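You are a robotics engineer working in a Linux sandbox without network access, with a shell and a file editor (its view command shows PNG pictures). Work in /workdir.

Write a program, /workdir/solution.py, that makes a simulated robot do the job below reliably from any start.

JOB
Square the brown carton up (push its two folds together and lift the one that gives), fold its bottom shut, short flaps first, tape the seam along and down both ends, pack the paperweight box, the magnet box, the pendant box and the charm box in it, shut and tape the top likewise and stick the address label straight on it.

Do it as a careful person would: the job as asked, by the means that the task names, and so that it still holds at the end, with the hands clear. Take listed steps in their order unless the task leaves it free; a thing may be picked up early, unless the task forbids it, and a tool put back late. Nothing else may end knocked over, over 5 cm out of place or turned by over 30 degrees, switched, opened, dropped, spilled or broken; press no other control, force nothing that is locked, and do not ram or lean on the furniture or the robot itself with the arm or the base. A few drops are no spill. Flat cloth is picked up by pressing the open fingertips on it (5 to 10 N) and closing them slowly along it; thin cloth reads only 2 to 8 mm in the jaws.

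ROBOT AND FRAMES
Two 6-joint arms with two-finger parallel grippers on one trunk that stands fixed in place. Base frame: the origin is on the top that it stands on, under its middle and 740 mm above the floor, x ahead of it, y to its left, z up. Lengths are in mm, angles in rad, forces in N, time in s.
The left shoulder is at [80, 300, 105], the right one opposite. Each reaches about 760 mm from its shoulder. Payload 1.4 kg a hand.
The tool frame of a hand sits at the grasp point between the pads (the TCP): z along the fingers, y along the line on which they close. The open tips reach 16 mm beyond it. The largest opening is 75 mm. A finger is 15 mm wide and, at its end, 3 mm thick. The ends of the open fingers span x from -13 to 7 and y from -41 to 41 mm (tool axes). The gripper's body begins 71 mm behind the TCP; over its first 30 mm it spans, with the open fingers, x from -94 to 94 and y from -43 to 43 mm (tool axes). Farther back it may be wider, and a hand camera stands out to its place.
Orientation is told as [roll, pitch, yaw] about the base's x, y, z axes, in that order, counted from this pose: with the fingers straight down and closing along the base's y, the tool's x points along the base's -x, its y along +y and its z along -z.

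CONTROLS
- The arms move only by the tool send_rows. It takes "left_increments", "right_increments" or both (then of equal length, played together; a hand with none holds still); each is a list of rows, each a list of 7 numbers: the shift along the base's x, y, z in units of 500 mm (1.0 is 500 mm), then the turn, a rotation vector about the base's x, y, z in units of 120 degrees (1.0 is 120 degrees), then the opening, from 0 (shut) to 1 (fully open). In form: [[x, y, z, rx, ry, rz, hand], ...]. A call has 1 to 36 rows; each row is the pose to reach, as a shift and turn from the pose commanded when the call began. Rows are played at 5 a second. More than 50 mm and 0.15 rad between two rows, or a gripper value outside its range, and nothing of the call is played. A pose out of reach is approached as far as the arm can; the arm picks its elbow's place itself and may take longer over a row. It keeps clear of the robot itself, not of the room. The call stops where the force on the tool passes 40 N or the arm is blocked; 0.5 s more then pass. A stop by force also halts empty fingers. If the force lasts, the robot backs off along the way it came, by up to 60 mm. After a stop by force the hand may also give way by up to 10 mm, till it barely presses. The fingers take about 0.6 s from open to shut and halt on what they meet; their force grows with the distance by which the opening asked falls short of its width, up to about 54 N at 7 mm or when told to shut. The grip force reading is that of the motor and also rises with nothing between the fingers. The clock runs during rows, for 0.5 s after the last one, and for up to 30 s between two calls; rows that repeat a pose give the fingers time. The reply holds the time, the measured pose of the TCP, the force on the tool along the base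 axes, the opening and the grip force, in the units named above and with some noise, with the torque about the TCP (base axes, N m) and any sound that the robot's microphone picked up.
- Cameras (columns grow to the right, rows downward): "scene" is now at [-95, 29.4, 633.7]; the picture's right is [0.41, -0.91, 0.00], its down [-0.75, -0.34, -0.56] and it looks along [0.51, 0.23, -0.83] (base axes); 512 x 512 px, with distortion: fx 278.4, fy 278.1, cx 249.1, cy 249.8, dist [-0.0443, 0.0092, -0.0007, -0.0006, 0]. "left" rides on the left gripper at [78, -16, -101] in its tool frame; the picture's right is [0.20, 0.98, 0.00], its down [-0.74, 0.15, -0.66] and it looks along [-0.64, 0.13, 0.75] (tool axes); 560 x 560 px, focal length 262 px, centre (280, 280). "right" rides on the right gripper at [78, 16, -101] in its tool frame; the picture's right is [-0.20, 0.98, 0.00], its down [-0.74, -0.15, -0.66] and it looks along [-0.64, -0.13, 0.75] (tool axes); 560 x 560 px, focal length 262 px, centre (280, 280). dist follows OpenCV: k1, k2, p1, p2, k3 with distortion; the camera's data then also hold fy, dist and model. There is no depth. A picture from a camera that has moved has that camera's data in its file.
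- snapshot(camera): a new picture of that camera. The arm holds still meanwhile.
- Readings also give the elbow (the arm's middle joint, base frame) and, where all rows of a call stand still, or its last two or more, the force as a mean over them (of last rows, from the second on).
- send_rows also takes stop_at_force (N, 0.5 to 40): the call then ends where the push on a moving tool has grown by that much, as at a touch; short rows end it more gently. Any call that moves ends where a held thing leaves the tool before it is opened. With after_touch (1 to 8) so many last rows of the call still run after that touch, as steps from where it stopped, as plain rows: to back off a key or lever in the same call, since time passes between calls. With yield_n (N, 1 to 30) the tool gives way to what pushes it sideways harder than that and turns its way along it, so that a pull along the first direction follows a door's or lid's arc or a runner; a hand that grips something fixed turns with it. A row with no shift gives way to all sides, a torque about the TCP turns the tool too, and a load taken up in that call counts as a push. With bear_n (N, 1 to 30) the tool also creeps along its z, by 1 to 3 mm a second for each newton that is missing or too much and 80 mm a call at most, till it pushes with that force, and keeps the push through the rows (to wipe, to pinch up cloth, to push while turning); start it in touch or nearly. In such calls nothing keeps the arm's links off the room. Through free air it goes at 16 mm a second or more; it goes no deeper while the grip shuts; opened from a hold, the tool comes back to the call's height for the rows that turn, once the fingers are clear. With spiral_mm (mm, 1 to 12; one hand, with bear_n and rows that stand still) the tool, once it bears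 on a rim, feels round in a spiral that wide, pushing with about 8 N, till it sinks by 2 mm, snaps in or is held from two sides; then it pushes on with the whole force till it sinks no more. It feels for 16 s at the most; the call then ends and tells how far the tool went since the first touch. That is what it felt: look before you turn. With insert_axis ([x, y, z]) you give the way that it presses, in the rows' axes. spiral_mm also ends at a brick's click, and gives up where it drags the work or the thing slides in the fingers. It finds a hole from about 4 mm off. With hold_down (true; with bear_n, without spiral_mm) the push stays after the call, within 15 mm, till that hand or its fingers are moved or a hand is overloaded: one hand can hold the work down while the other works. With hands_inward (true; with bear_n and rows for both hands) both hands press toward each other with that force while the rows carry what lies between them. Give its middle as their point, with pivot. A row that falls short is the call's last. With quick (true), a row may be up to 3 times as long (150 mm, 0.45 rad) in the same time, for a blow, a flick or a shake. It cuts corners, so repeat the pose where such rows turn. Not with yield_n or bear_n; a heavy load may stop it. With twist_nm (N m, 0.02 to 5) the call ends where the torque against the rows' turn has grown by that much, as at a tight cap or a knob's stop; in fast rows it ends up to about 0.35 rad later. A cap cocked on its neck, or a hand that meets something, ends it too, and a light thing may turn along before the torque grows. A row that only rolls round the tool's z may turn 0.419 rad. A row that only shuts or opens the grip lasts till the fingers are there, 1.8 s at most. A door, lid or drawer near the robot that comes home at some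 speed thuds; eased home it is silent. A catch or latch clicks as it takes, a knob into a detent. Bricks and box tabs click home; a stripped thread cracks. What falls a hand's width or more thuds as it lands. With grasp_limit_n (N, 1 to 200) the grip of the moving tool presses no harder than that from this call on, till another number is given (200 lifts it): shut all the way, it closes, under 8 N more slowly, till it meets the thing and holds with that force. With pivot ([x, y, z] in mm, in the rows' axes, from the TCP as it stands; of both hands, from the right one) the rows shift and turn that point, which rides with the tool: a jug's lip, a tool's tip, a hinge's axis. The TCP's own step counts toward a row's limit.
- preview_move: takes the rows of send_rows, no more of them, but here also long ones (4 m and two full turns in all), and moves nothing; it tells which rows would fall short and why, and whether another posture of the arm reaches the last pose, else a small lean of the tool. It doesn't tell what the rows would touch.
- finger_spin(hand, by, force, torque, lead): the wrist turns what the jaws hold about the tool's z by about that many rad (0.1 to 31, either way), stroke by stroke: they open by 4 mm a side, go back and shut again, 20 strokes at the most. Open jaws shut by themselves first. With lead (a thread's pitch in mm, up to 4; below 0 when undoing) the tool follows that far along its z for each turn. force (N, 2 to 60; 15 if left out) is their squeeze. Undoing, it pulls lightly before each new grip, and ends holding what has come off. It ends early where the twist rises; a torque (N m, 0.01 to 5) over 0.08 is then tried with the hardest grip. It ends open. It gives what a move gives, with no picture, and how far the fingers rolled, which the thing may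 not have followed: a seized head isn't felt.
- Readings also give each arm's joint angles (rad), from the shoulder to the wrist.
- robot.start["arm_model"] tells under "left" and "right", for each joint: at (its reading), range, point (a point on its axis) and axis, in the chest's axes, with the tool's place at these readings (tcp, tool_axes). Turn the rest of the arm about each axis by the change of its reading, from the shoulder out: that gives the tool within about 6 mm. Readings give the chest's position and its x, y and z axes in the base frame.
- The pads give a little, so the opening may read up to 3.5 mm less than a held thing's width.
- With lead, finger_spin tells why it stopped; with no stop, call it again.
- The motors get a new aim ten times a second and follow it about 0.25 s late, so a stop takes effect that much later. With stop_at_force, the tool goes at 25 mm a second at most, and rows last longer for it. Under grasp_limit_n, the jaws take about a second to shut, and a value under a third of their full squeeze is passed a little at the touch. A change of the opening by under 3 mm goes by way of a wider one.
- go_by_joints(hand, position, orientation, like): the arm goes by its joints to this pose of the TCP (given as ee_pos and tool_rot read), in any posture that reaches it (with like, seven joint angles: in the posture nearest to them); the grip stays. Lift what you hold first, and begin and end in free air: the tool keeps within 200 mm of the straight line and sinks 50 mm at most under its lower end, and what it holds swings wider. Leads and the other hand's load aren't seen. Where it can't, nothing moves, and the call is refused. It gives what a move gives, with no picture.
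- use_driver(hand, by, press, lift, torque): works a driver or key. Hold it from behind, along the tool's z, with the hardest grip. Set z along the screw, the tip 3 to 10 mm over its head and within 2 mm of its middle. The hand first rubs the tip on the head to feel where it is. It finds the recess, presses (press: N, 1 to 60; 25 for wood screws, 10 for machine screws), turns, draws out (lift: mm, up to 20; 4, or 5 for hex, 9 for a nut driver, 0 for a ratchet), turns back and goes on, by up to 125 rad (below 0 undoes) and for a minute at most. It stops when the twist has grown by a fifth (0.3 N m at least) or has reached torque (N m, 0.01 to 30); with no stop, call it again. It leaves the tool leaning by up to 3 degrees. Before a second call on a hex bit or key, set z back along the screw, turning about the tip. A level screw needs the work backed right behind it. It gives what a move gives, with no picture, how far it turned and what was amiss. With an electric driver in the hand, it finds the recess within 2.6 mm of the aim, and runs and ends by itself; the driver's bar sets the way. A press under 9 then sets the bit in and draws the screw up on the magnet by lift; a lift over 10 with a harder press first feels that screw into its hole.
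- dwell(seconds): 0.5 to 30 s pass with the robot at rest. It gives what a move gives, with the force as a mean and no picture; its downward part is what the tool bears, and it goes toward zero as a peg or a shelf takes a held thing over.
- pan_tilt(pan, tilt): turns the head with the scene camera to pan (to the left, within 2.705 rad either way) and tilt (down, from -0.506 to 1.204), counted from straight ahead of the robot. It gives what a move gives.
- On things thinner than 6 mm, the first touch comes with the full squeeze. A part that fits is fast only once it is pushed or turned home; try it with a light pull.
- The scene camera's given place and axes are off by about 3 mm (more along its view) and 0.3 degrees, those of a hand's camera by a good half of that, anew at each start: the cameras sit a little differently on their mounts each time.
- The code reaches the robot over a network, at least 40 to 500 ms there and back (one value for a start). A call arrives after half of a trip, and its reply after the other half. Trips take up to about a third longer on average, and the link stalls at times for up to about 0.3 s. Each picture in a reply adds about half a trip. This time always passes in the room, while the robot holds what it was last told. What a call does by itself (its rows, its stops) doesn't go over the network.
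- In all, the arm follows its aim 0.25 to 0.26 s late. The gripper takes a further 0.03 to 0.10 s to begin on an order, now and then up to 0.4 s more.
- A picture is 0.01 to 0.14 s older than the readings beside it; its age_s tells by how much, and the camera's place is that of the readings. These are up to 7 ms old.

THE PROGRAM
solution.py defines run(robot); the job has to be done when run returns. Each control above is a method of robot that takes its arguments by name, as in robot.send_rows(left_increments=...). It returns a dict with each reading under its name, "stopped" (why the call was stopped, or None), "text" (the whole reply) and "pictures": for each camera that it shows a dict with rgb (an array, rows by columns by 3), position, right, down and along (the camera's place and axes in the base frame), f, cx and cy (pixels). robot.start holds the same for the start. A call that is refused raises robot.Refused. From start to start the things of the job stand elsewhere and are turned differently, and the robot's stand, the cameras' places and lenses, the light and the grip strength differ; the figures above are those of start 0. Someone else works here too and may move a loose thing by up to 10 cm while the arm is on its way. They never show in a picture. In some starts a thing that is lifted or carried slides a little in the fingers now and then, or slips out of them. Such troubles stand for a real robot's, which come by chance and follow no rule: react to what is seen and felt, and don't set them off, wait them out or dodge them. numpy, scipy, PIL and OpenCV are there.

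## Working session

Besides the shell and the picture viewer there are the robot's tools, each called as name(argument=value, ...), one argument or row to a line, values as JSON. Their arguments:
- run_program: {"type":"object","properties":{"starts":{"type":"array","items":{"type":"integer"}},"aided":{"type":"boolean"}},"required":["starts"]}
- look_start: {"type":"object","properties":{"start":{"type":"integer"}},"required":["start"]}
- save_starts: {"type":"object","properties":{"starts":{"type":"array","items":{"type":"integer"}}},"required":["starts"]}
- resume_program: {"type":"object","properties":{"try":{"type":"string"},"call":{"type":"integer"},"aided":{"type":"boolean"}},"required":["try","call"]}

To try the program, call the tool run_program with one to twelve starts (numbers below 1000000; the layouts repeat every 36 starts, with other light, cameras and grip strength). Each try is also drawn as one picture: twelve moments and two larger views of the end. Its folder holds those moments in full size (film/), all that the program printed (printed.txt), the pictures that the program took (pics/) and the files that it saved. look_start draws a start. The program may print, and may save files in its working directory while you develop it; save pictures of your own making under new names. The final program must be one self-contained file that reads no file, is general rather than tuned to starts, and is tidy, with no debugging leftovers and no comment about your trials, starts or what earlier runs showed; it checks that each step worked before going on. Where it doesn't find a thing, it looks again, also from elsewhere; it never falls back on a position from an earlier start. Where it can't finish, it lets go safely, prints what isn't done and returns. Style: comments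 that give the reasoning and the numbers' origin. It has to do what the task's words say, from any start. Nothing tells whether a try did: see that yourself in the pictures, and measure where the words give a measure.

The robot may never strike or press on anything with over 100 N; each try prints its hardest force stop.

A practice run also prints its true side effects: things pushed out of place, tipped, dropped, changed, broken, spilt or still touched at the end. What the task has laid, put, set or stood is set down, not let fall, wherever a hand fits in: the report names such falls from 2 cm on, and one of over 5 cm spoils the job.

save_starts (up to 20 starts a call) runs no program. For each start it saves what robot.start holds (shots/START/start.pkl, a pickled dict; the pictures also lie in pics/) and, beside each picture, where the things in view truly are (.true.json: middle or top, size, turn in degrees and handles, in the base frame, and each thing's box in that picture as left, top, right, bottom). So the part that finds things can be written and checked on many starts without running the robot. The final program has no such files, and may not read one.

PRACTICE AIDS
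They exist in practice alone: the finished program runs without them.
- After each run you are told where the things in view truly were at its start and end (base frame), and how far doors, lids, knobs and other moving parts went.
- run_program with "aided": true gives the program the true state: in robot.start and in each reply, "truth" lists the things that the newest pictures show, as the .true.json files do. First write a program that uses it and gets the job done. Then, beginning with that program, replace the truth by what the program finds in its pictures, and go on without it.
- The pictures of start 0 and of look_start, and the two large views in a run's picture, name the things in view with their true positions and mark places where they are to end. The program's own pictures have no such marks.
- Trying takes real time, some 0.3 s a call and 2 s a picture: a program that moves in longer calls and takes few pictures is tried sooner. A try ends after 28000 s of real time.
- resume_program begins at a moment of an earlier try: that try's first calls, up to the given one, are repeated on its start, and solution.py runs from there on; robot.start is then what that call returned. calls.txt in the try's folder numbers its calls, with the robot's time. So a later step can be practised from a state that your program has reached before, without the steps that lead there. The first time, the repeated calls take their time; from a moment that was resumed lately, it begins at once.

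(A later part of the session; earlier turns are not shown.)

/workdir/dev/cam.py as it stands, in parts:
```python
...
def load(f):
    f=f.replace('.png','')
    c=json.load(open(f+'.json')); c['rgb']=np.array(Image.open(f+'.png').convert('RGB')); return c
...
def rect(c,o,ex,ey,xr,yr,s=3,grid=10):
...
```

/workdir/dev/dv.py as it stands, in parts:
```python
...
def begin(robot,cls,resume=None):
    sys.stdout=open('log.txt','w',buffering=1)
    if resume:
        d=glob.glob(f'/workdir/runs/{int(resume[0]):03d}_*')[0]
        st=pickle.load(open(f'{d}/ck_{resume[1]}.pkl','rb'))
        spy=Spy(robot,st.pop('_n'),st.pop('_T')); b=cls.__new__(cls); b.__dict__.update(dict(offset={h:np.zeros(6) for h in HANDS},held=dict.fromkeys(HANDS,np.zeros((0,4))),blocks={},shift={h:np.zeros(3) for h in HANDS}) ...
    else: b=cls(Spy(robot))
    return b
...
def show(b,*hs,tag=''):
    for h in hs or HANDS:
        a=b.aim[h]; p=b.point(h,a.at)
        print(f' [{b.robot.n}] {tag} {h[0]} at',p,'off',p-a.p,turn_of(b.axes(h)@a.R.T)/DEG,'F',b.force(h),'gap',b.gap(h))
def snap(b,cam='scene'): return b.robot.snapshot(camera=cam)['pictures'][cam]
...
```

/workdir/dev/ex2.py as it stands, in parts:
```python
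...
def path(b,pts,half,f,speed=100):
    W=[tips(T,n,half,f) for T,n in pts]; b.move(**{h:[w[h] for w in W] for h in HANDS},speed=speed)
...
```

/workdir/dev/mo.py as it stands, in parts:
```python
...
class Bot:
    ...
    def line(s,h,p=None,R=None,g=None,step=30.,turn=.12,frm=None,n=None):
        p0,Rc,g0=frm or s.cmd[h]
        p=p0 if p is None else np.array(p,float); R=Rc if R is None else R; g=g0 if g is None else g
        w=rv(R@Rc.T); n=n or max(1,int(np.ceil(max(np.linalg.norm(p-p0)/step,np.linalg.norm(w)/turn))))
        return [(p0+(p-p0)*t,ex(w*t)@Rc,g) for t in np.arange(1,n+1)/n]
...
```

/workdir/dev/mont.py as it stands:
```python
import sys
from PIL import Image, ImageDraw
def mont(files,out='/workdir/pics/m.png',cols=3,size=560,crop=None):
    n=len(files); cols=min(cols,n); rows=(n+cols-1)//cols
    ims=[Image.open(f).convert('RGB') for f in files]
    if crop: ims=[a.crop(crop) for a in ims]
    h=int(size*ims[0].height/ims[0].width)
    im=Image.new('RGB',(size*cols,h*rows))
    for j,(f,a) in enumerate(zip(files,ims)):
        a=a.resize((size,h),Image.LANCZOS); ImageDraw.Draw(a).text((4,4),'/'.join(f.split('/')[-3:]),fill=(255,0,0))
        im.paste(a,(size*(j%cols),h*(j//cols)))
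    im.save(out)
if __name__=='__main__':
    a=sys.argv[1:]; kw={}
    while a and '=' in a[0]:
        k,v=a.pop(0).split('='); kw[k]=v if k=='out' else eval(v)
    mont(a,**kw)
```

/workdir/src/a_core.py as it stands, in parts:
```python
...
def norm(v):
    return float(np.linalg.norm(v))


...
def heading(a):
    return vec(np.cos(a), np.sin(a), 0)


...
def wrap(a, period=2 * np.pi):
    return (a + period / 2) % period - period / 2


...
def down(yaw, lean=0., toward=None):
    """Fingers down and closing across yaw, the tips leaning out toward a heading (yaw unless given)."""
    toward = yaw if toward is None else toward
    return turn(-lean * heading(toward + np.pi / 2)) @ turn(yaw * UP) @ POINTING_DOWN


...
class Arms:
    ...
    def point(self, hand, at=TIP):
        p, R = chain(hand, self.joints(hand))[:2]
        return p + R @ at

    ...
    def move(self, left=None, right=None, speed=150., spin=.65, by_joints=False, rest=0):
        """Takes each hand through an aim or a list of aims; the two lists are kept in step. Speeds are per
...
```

```bash
cd /workdir && dev/log 260
```

```text
/workdir/runs/067_start13 00:31
   BOX [318. -64. 121.] ex [98. 21. -0.] ez [  -0.    0. -100.] th 88 bb=90 fb=90 rb=90
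[134.  -2. -31.] []
  >> 181 heard: rip
press [111.   4. -41.] ['heard: rip']
   BOX [316. -62. 121.] ex [97. 22. -0.] ez [  -0.    0. -100.] th 88 bb=90 fb=90 rb=90
     roller-C [116.   1.  17.] beta 32 tilt 91 model [112.  -0.  12.] off [-1.  4. -7.] F [11.6  0.1 -4.7] Fr [-4.9 -0.9 16.1] 
  >> 184 heard: rip
-50 [110.   2. -47.] ['heard: rip'] [14.  -0.2 -2.1]
-65 [110.   1. -57.] [] [ 7.3  0.4 -0.9]
-88 [110.   1. -79.] [] [ 3.9  2.1 -3. ]
   BOX [315. -62. 121.] ex [97. 23. -0.] ez [  -0.    0. -100.] th 88 bb=90 fb=90 rb=90
     roller-C [115.   1. -20.] beta 32 tilt 92 model [112.  -3. -27.] off [-1.  1.  9.] F [ 3.9  2.1 -3. ] Fr [-4.6 -1.4 15.1] 
beta 42 [111.   3. -84.] []
beta 48 [109.   4. -74.] []
beta 54 [114.   2. -67.] []
  >> 193 heard: snap
['heard: snap']
   BOX [313. -60. 121.] ex [97. 24. -0.] ez [  -0.    0. -100.] th 88 bb=90 fb=90 rb=90
     roller-C [140.  -3. 120.] beta 63 tilt 92 model [140.  -8. 107.] off [1. 2. 4.] F [-6.7  2.5 -9. ] Fr [-1.  -1.3 13.4] 
CHECKPOINT taped call 200 t 274.5
    address label {'centre': [277.0, 312.0, 75.0], 'yaw': 121.0, 'tilt': 0, 'foot_top_z': [75.0, 76.0]}
    label feeder {'centre': [254.0, 299.0, 38.0], 'yaw': 121.0, 'tilt': 0, 'foot_top_z': [0.0, 75.0]}
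{'name': 'label feeder', 'centre': [254.0, 299.0, 38.0], 'size': [120.0, 118.0, 75.0], 'yaw': 121.0, 'tilt': 0, 'foot_top_z': [0.0, 75.0]} {'name': 'address label', 'centre': [277.0, 312.0, 75.0], 'size': [76.0, 114.0, 0.0], 'yaw': 121.0, 'tilt': 0, 'foot_top_
 [205]  l at [298.  228.2  57.5] off [ 14.1 -21.1  37.5] [-2.  -6.1 -2.8] F [  4.4 -18.5  29.6] gap 59.2
    label feeder {'centre': [254.0, 299.0, 38.0], 'yaw': 121.0, 'tilt': 0, 'foot_top_z': [0.0, 75.0]}
 [207]  l at [296.9 230.1  58.3] off [ 13.1 -19.2  38.3] [-1.9 -5.8 -2.7] F [  5.7 -21.5  30.2] gap 59.2
    label feeder {'centre': [254.0, 299.0, 38.0], 'yaw': 121.0, 'tilt': 0, 'foot_top_z': [0.0, 75.0]}
 [209]  l at [296.6 230.7  58.7] off [ 12.7 -18.6  38.7] [-1.8 -5.6 -2.8] F [  6.7 -23.2  30.6] gap 58.7
    label feeder {'centre': [254.0, 299.0, 38.0], 'yaw': 121.0, 'tilt': 0, 'foot_top_z': [0.0, 75.0]}
  >> 211 stopped in row 3 (left hand): the force on the tool passed its limit at 41 N (the readings are from after the stop); the commanded pose is now the measured one
Traceback (most recent call last):
  File "/workdir/dev/dv.py", line 44, in g
    try: f(robot)
         ~^^^^^^^
  File "solution.py", line 27, in run
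    b.move(left=P.but(27*u,push=f*u),speed=40); show(b,'left'); tr(b,'feeder')
    ~~~~~~^^^^^^^^^^^^^^^^^^^^^^^^^^^^^^^^^^^^
  File "/workdir/src/a_core.py", line 254, in move
    self.play({h: r + r[-1:] * rest for h, r in rows.items()})
    ~~~~~~~~~^^^^^^^^^^^^^^^^^^^^^^^^^^^^^^^^^^^^^^^^^^^^^^^^^
  File "/workdir/src/a_core.py", line 280, in play
    raise Trouble(f'a move ended early ({why})')
dv.Trouble: a move ended early (stopped in row 3 (left hand): the force on the tool passed its limit at 41 N (the readings are from after the stop); the commanded pose is now the measured one)
```

```bash
cd /workdir && python3 - <<'E'
import sys,glob; sys.path.insert(0,'dev')
from mont import mont
f=sorted(glob.glob('runs/067_start13/pics/*.png')); print(f[-6:])
mont([x for x in f if 'left' in x][-1:]+[x for x in f if 'scene' in x][-1:]+['shots/16/pics/000_scene.png','shots/16/pics/000_left.png'],cols=2,size=600)
E
```

```text
['runs/067_start13/pics/242_left.png', 'runs/067_start13/pics/248_scene.png', 'runs/067_start13/pics/251_left.png', 'runs/067_start13/pics/253_scene.png', 'runs/067_start13/pics/255_scene.png', 'runs/067_start13/pics/257_scene.png']
```

View /workdir/pics/m.png

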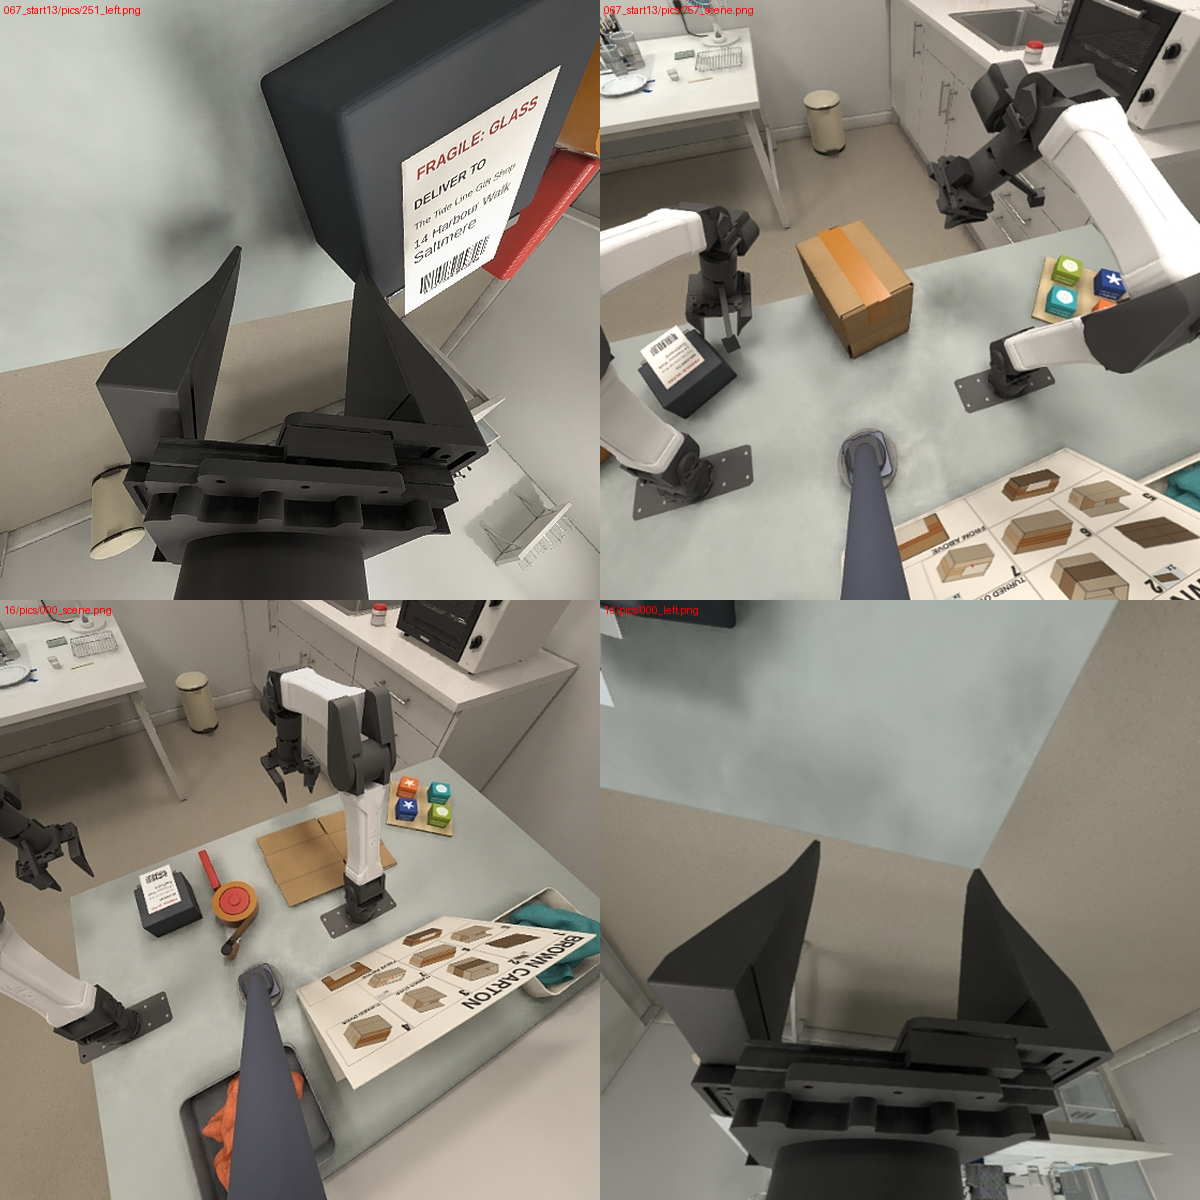

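```bash
cd /workdir && python3 - <<'E'
import sys,glob; sys.path.insert(0,'dev')
from cam import *
T=[]
for i in range(36):
    c=load(f'shots/{i}/pics/000_scene.png'); im=rect(c,[0,0,0],[0,-1,0],[1,0,0],(-900,900),(-100,560),s=.22,grid=0)
    for y in range(-800,801,200): cv2.line(im,(int((y+900)*.22),0),(int((y+900)*.22),8),(255,0,0),1)
    cv2.putText(im,str(i),(2,22),0,.5,(255,255,0),1); T.append(im)
Image.fromarray(np.vstack([np.hstack(T[k:k+4]) for k in range(0,36,4)])).save('pics/m.png')
E
```

```text
(no output)
```

View /workdir/pics/m.png

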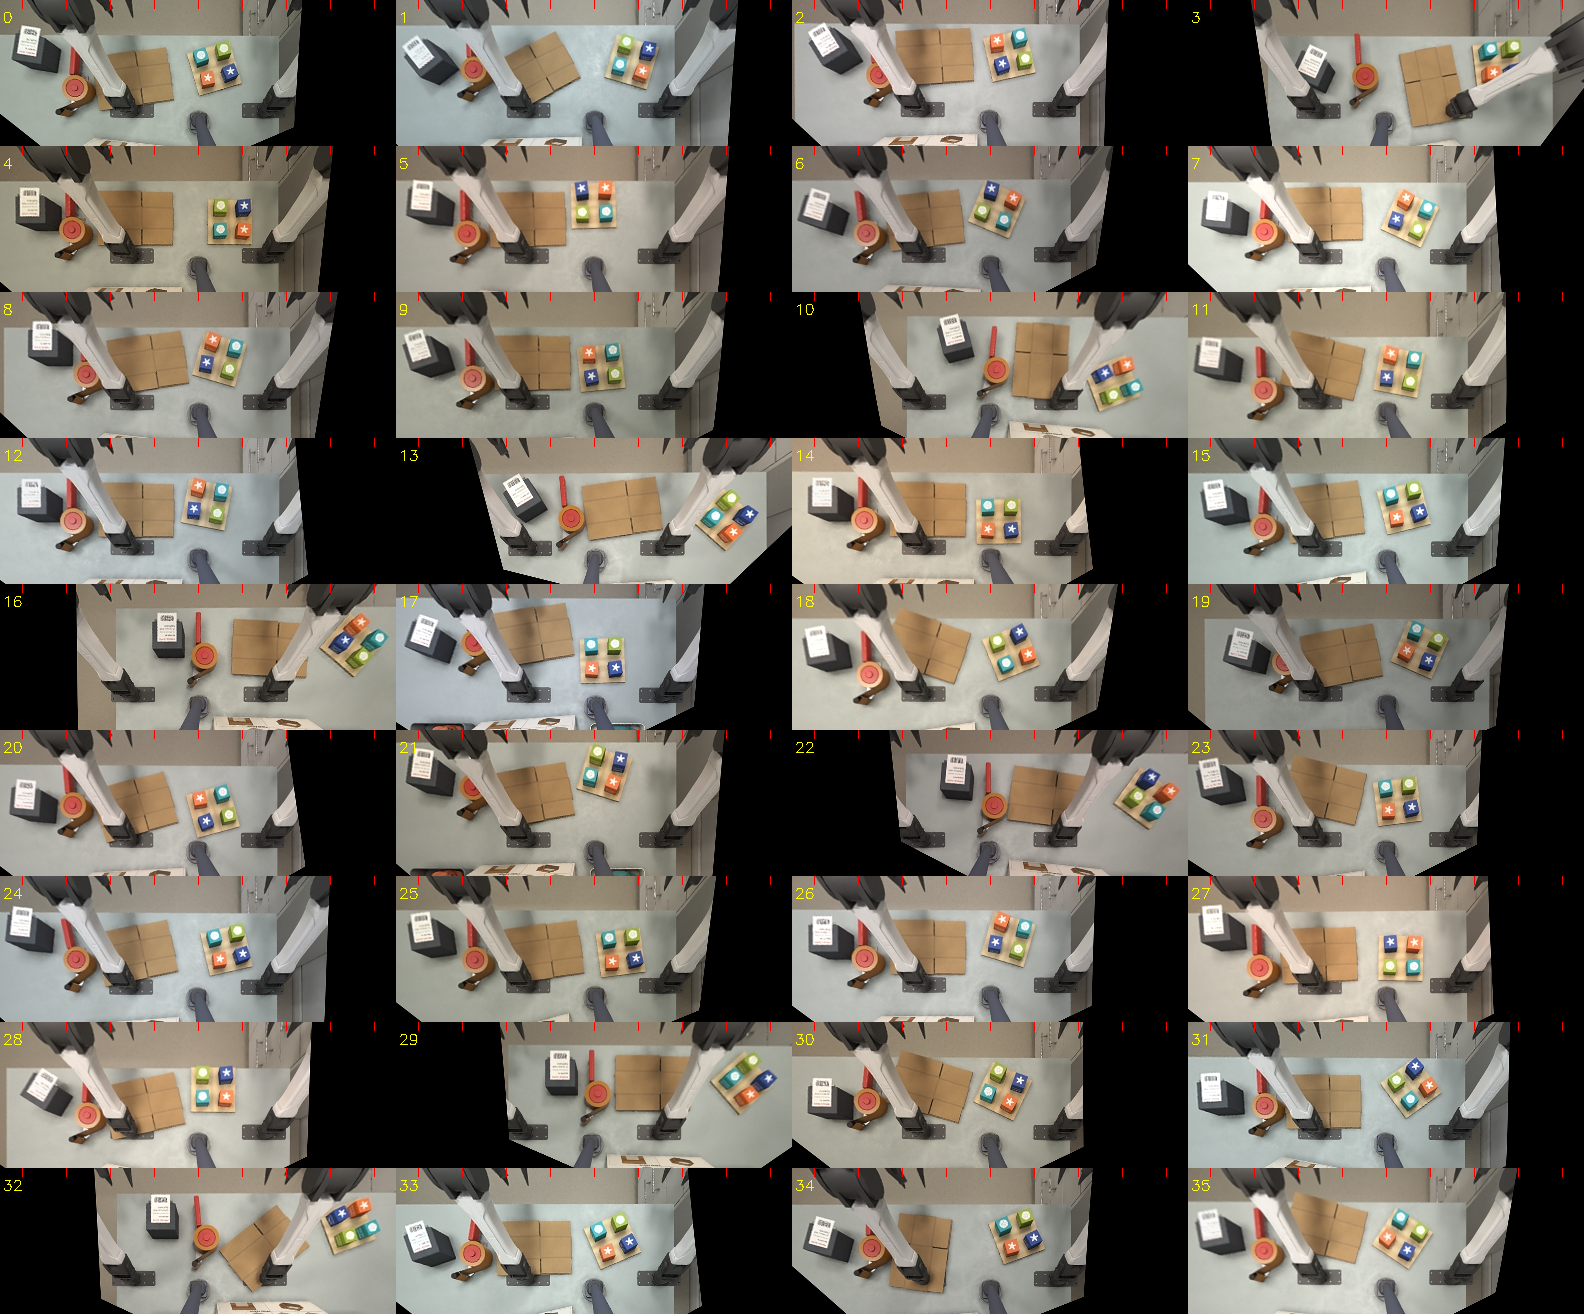

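```bash
cd /workdir
cat > solution.py <<'E'
import sys; sys.path.insert(0,'/workdir/dev')
from ex5 import *
@guard
def run(robot):
    b=begin(robot,Arms); T=b.robot.T
    f=T['label feeder']
    if f['centre'][1]<400:
        c=vec(*f['centre'][:2],25); u=heading(f['yaw']*DEG-np.pi/2)
        P=Aim(c-78*u,down(-80*DEG,5*DEG,0),0); b.move(left=P.but(100*UP),by_joints=True); b.move(left=P,speed=80); show(b,'left')
        for F in (2,5,8,12,18):
            b.move(left=P.but(18*u,push=F*u),speed=40); show(b,'left'); tr(b,'feeder')
            if norm(vec(*b.robot.T['label feeder']['centre'])-f['centre'])>5: break
        b.move(left=P,speed=40); b.move(left=P.but(110*UP))
    else:
        k=[k for k in T if 'board' in k][0]; print(T[k]); c=vec(*T[k]['centre'][:2],8); a=wrap(T[k]['yaw']*DEG,np.pi/2)
        P=Aim(c,down(a),75); b.move(right=P.but(100*UP),by_joints=True); snap(b,'right'); b.move(right=P,speed=60); show(b,'right')
        for F in (4,8,14):
            b.move(right=P.but(push=-F*UP)); b.move(right=P.but(-40*Y,push=-F*UP),speed=40); show(b,'right'); tr(b,'board','box')
            P=P.but(p=vec(*b.point('right')[:2],8))
        b.move(right=P); b.move(right=P.but(100*UP))
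E
```

```text
(no output)
```

run_program(
  starts=[16,0],
  aided=true,
)

```text
start 16: the program ran to its end; ended at 15 s after 12 calls; force stops 0; side effects: none; picture: runs/068_start16/film.png
truly, at the start (base frame, mm): paperweight box middle [281.0, -750.0, 28.0], turned 52.0 degrees; brown carton inside top [302.0, -388.0, 74.0], turned 87.0 degrees; magnet box middle [347.0, -674.0, 28.0], turned 44.0 degrees; pendant box middle [205.0, -684.0, 28.0], turned 47.0 degrees; charm box middle [271.0, -608.0, 28.0], turned 55.0 degrees; address label middle [308.0, 125.0, 75.0], turned 90.0 degrees; brown carton back bottom flap middle [350.0, -250.0, 11.0], turned to 0.0 degrees (shut 90.0, open 0.0); brown carton front bottom flap middle [343.0, -390.0, 2.0], turned to 0.0 degrees (shut 90.0, open 0.0); brown carton left bottom flap middle [338.0, -420.0, 8.0], turned to 0.0 degrees (shut 90.0, open 0.0); brown carton back wall middle [264.0, -246.0, 11.0], turned to 178.0 degrees (shut 90.0, open 0.0); brown carton left wall middle [256.0, -416.0, 8.0], turned to 2.0 degrees (shut 90.0, open 0.0); label feeder middle [282.0, 125.0, 38.0], turned 90.0 degrees; brown carton back top flap middle [178.0, -242.0, 11.0], turned to 0.0 degrees (shut 90.0, open 0.0); brown carton front top flap middle [171.0, -381.0, 2.0], turned to 0.0 degrees (shut 90.0, open 0.0); brown carton left top flap middle [173.0, -412.0, 8.0], turned to 0.0 degrees (shut 90.0, open 0.0); red tape gun middle [242.0, -15.0, 29.0], turned 180.0 degrees
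truly, at the end (base frame, mm): paperweight box middle [281.0, -750.0, 28.0], turned 52.0 degrees; brown carton inside top [302.0, -388.0, 74.0], turned 87.0 degrees; magnet box middle [347.0, -674.0, 28.0], turned 44.0 degrees; pendant box middle [205.0, -684.0, 28.0], turned 47.0 degrees; charm box middle [271.0, -608.0, 28.0], turned 55.0 degrees; address label middle [320.0, 124.0, 75.0], turned 98.0 degrees; brown carton back bottom flap middle [350.0, -250.0, 11.0], turned to 0.0 degrees (shut 90.0, open 0.0); label feeder middle [294.0, 120.0, 38.0], turned 98.0 degrees; brown carton front bottom flap middle [343.0, -390.0, 2.0], turned to 0.0 degrees (shut 90.0, open 0.0); brown carton left bottom flap middle [338.0, -420.0, 8.0], turned to 0.0 degrees (shut 90.0, open 0.0); brown carton back wall middle [264.0, -246.0, 11.0], turned to 178.0 degrees (shut 90.0, open 0.0); red tape gun middle [242.0, -15.0, 29.0], turned 180.0 degrees; brown carton left wall middle [256.0, -416.0, 8.0], turned to 2.0 degrees (shut 90.0, open 0.0); brown carton back top flap middle [178.0, -242.0, 11.0], turned to 0.0 degrees (shut 90.0, open 0.0); brown carton front top flap middle [171.0, -381.0, 2.0], turned to 0.0 degrees (shut 90.0, open 0.0); brown carton left top flap middle [173.0, -412.0, 8.0], turned to 0.0 degrees (shut 90.0, open 0.0)
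truly, parts that move: brown carton back bottom flap turns from 90 (shut) to 0 (open) degrees: 0 at the start, 0 to 0 on the way, 0 at the end; brown carton front bottom flap turns from 90 (shut) to 0 (open) degrees: 0 at the start, 0 to 0 on the way, 0 at the end; brown carton left bottom flap turns from 90 (shut) to 0 (open) degrees: 0 at the start, 0 to 0 on the way, 0 at the end; brown carton back wall turns from 90 (shut) to 0 (open) degrees: 178 at the start, 178 to 178 on the way, 178 at the end; brown carton left wall turns from 90 (shut) to 0 (open) degrees: 2 at the start, 2 to 2 on the way, 2 at the end; brown carton back top flap turns from 90 (shut) to 0 (open) degrees: 0 at the start, 0 to 0 on the way, 0 at the end; brown carton front top flap turns from 90 (shut) to 0 (open) degrees: 0 at the start, 0 to 0 on the way, 0 at the end; brown carton left top flap turns from 90 (shut) to 0 (open) degrees: 0 at the start, 0 to 0 on the way, 0 at the end

start 0: the program ran to its end; ended at 0 s after 0 calls; force stops 0; side effects: none; picture: runs/068_start0/film.png
truly, at the start (base frame, mm): paperweight box middle [282.0, -10.0, 28.0], turned -160.0 degrees; brown carton inside top [254.0, 231.0, 74.0], turned 99.0 degrees; magnet box middle [186.0, -39.0, 28.0], turned -168.0 degrees; pendant box middle [310.0, -106.0, 28.0], turned -165.0 degrees; charm box middle [214.0, -135.0, 28.0], turned -157.0 degrees; address label middle [318.0, 682.0, 75.0], turned 81.0 degrees; brown carton front bottom flap middle [295.0, 237.0, 2.0], turned to 0.0 degrees (shut 90.0, open 0.0); brown carton left bottom flap middle [296.0, 207.0, 8.0], turned to 0.0 degrees (shut 90.0, open 0.0); brown carton back bottom flap middle [274.0, 375.0, 11.0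], turned to 0.0 degrees (shut 90.0, open 0.0); brown carton left wall middle [214.0, 194.0, 8.0], turned to 2.0 degrees (shut 90.0, open 0.0); brown carton back wall middle [189.0, 362.0, 11.0], turned to 178.0 degrees (shut 90.0, open 0.0); goods board middle [248.0, -72.0, 4.0], turned -163.0 degrees; brown carton left top flap middle [133.0, 182.0, 8.0], turned to 0.0 degrees (shut 90.0, open 0.0); brown carton front top flap middle [124.0, 211.0, 2.0], turned to 0.0 degrees (shut 90.0, open 0.0); brown carton back top flap middle [103.0, 349.0, 11.0], turned to 0.0 degrees (shut 90.0, open 0.0); red tape gun middle [175.0, 523.0, 29.0], turned 176.0 degrees
truly, at the end (base frame, mm): paperweight box middle [282.0, -10.0, 28.0], turned -160.0 degrees; brown carton inside top [254.0, 231.0, 74.0], turned 99.0 degrees; magnet box middle [186.0, -39.0, 28.0], turned -168.0 degrees; pendant box middle [310.0, -106.0, 28.0], turned -165.0 degrees; charm box middle [214.0, -135.0, 28.0], turned -157.0 degrees; address label middle [318.0, 682.0, 75.0], turned 81.0 degrees; brown carton front bottom flap middle [295.0, 237.0, 2.0], turned to 0.0 degrees (shut 90.0, open 0.0); brown carton left bottom flap middle [296.0, 207.0, 8.0], turned to 0.0 degrees (shut 90.0, open 0.0); brown carton back bottom flap middle [274.0, 375.0, 11.0], turned to 0.0 degrees (shut 90.0, open 0.0); brown carton left wall middle [214.0, 194.0, 8.0], turned to 2.0 degrees (shut 90.0, open 0.0); brown carton back wall middle [189.0, 362.0, 11.0], turned to 178.0 degrees (shut 90.0, open 0.0); goods board middle [248.0, -72.0, 4.0], turned -163.0 degrees; brown carton left top flap middle [133.0, 182.0, 8.0], turned to 0.0 degrees (shut 90.0, open 0.0); brown carton front top flap middle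 [124.0, 211.0, 2.0], turned to 0.0 degrees (shut 90.0, open 0.0); brown carton back top flap middle [103.0, 349.0, 11.0], turned to 0.0 degrees (shut 90.0, open 0.0); red tape gun middle [175.0, 523.0, 29.0], turned 176.0 degrees
truly, parts that move: brown carton front bottom flap turns from 90 (shut) to 0 (open) degrees: 0 at the start, 0 to 0 on the way, 0 at the end; brown carton left bottom flap turns from 90 (shut) to 0 (open) degrees: 0 at the start, 0 to 0 on the way, 0 at the end; brown carton back bottom flap turns from 90 (shut) to 0 (open) degrees: 0 at the start, 0 to 0 on the way, 0 at the end; brown carton left wall turns from 90 (shut) to 0 (open) degrees: 2 at the start, 2 to 2 on the way, 2 at the end; brown carton back wall turns from 90 (shut) to 0 (open) degrees: 178 at the start, 178 to 178 on the way, 178 at the end; brown carton left top flap turns from 90 (shut) to 0 (open) degrees: 0 at the start, 0 to 0 on the way, 0 at the end; brown carton front top flap turns from 90 (shut) to 0 (open) degrees: 0 at the start, 0 to 0 on the way, 0 at the end; brown carton back top flap turns from 90 (shut) to 0 (open) degrees: 0 at the start, 0 to 0 on the way, 0 at the end
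```

```bash
cd /workdir && cat runs/068*/log.txt | cut -c1-200
```

```text
Traceback (most recent call last):
  File "/workdir/dev/dv.py", line 44, in g
    try: f(robot)
         ~^^^^^^^
  File "solution.py", line 6, in run
    f=T['label feeder']
      ~^^^^^^^^^^^^^^^^
KeyError: 'label feeder'
 [2]  l at [203.9 123.4  28.3] off [-0.1 -1.6  3.3] [-0.6  0.2  0.4] F [-0.1 -0.9  2. ] gap 0.2
 [3]  l at [210.1 125.3  26.4] off [-11.9   0.3   1.4] [-0.3  2.  -1.7] F [-9.6  1.   3.4] gap 0.2
    label feeder {'centre': [282.0, 125.0, 38.0], 'yaw': 90.0, 'tilt': 0, 'foot_top_z': [0.0, 75.0]}
 [5]  l at [210.6 125.   26.7] off [-11.4   0.    1.7] [-0.1  1.9 -1.9] F [-9.3  1.3  0.4] gap 0.2
    label feeder {'centre': [282.0, 125.0, 38.0], 'yaw': 90.0, 'tilt': 0, 'foot_top_z': [0.0, 75.0]}
 [7]  l at [213.  124.9  26.8] off [-9.  -0.1  1.8] [-0.2  1.6 -2.9] F [-14.1   2.6   3.2] gap 0.2
    label feeder {'centre': [282.0, 125.0, 38.0], 'yaw': 90.0, 'tilt': 0, 'foot_top_z': [0.0, 75.0]}
 [9]  l at [236.4 111.4  27.3] off [ 14.4 -13.6   2.3] [-2.5 -4.1 -2.1] F [-13.7  -1.1  -1.4] gap 0.2
    label feeder {'centre': [294.0, 120.0, 38.0], 'yaw': 98.0, 'tilt': 0, 'foot_top_z': [0.0, 75.0]}
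```

```bash
cd /workdir && ls && wc -l src/*.py dev/*.py
```

```text
dev
pics
runs
shots
solution.py
src
start0
tab.py
  362 src/a_core.py
   46 dev/calfit.py
   44 dev/calfit2.py
   24 dev/calgun.py
   38 dev/calrun.py
   29 dev/cam.py
   47 dev/cloud.py
   53 dev/dv.py
   60 dev/ex1.py
   83 dev/ex2.py
   73 dev/ex3.py
   82 dev/ex4.py
   17 dev/ex5.py
   20 dev/f1.py
   24 dev/f2.py
   20 dev/f3.py
   16 dev/f4.py
   26 dev/f5.py
   24 dev/f6.py
   15 dev/f7.py
   14 dev/f8.py
   16 dev/geo.py
   23 dev/gunfit.py
   59 dev/kin.py
    9 dev/lastpics.py
   23 dev/layouts.py
  111 dev/mo.py
   27 dev/mock.py
   17 dev/mont.py
   20 dev/ov.py
 1422 total
```

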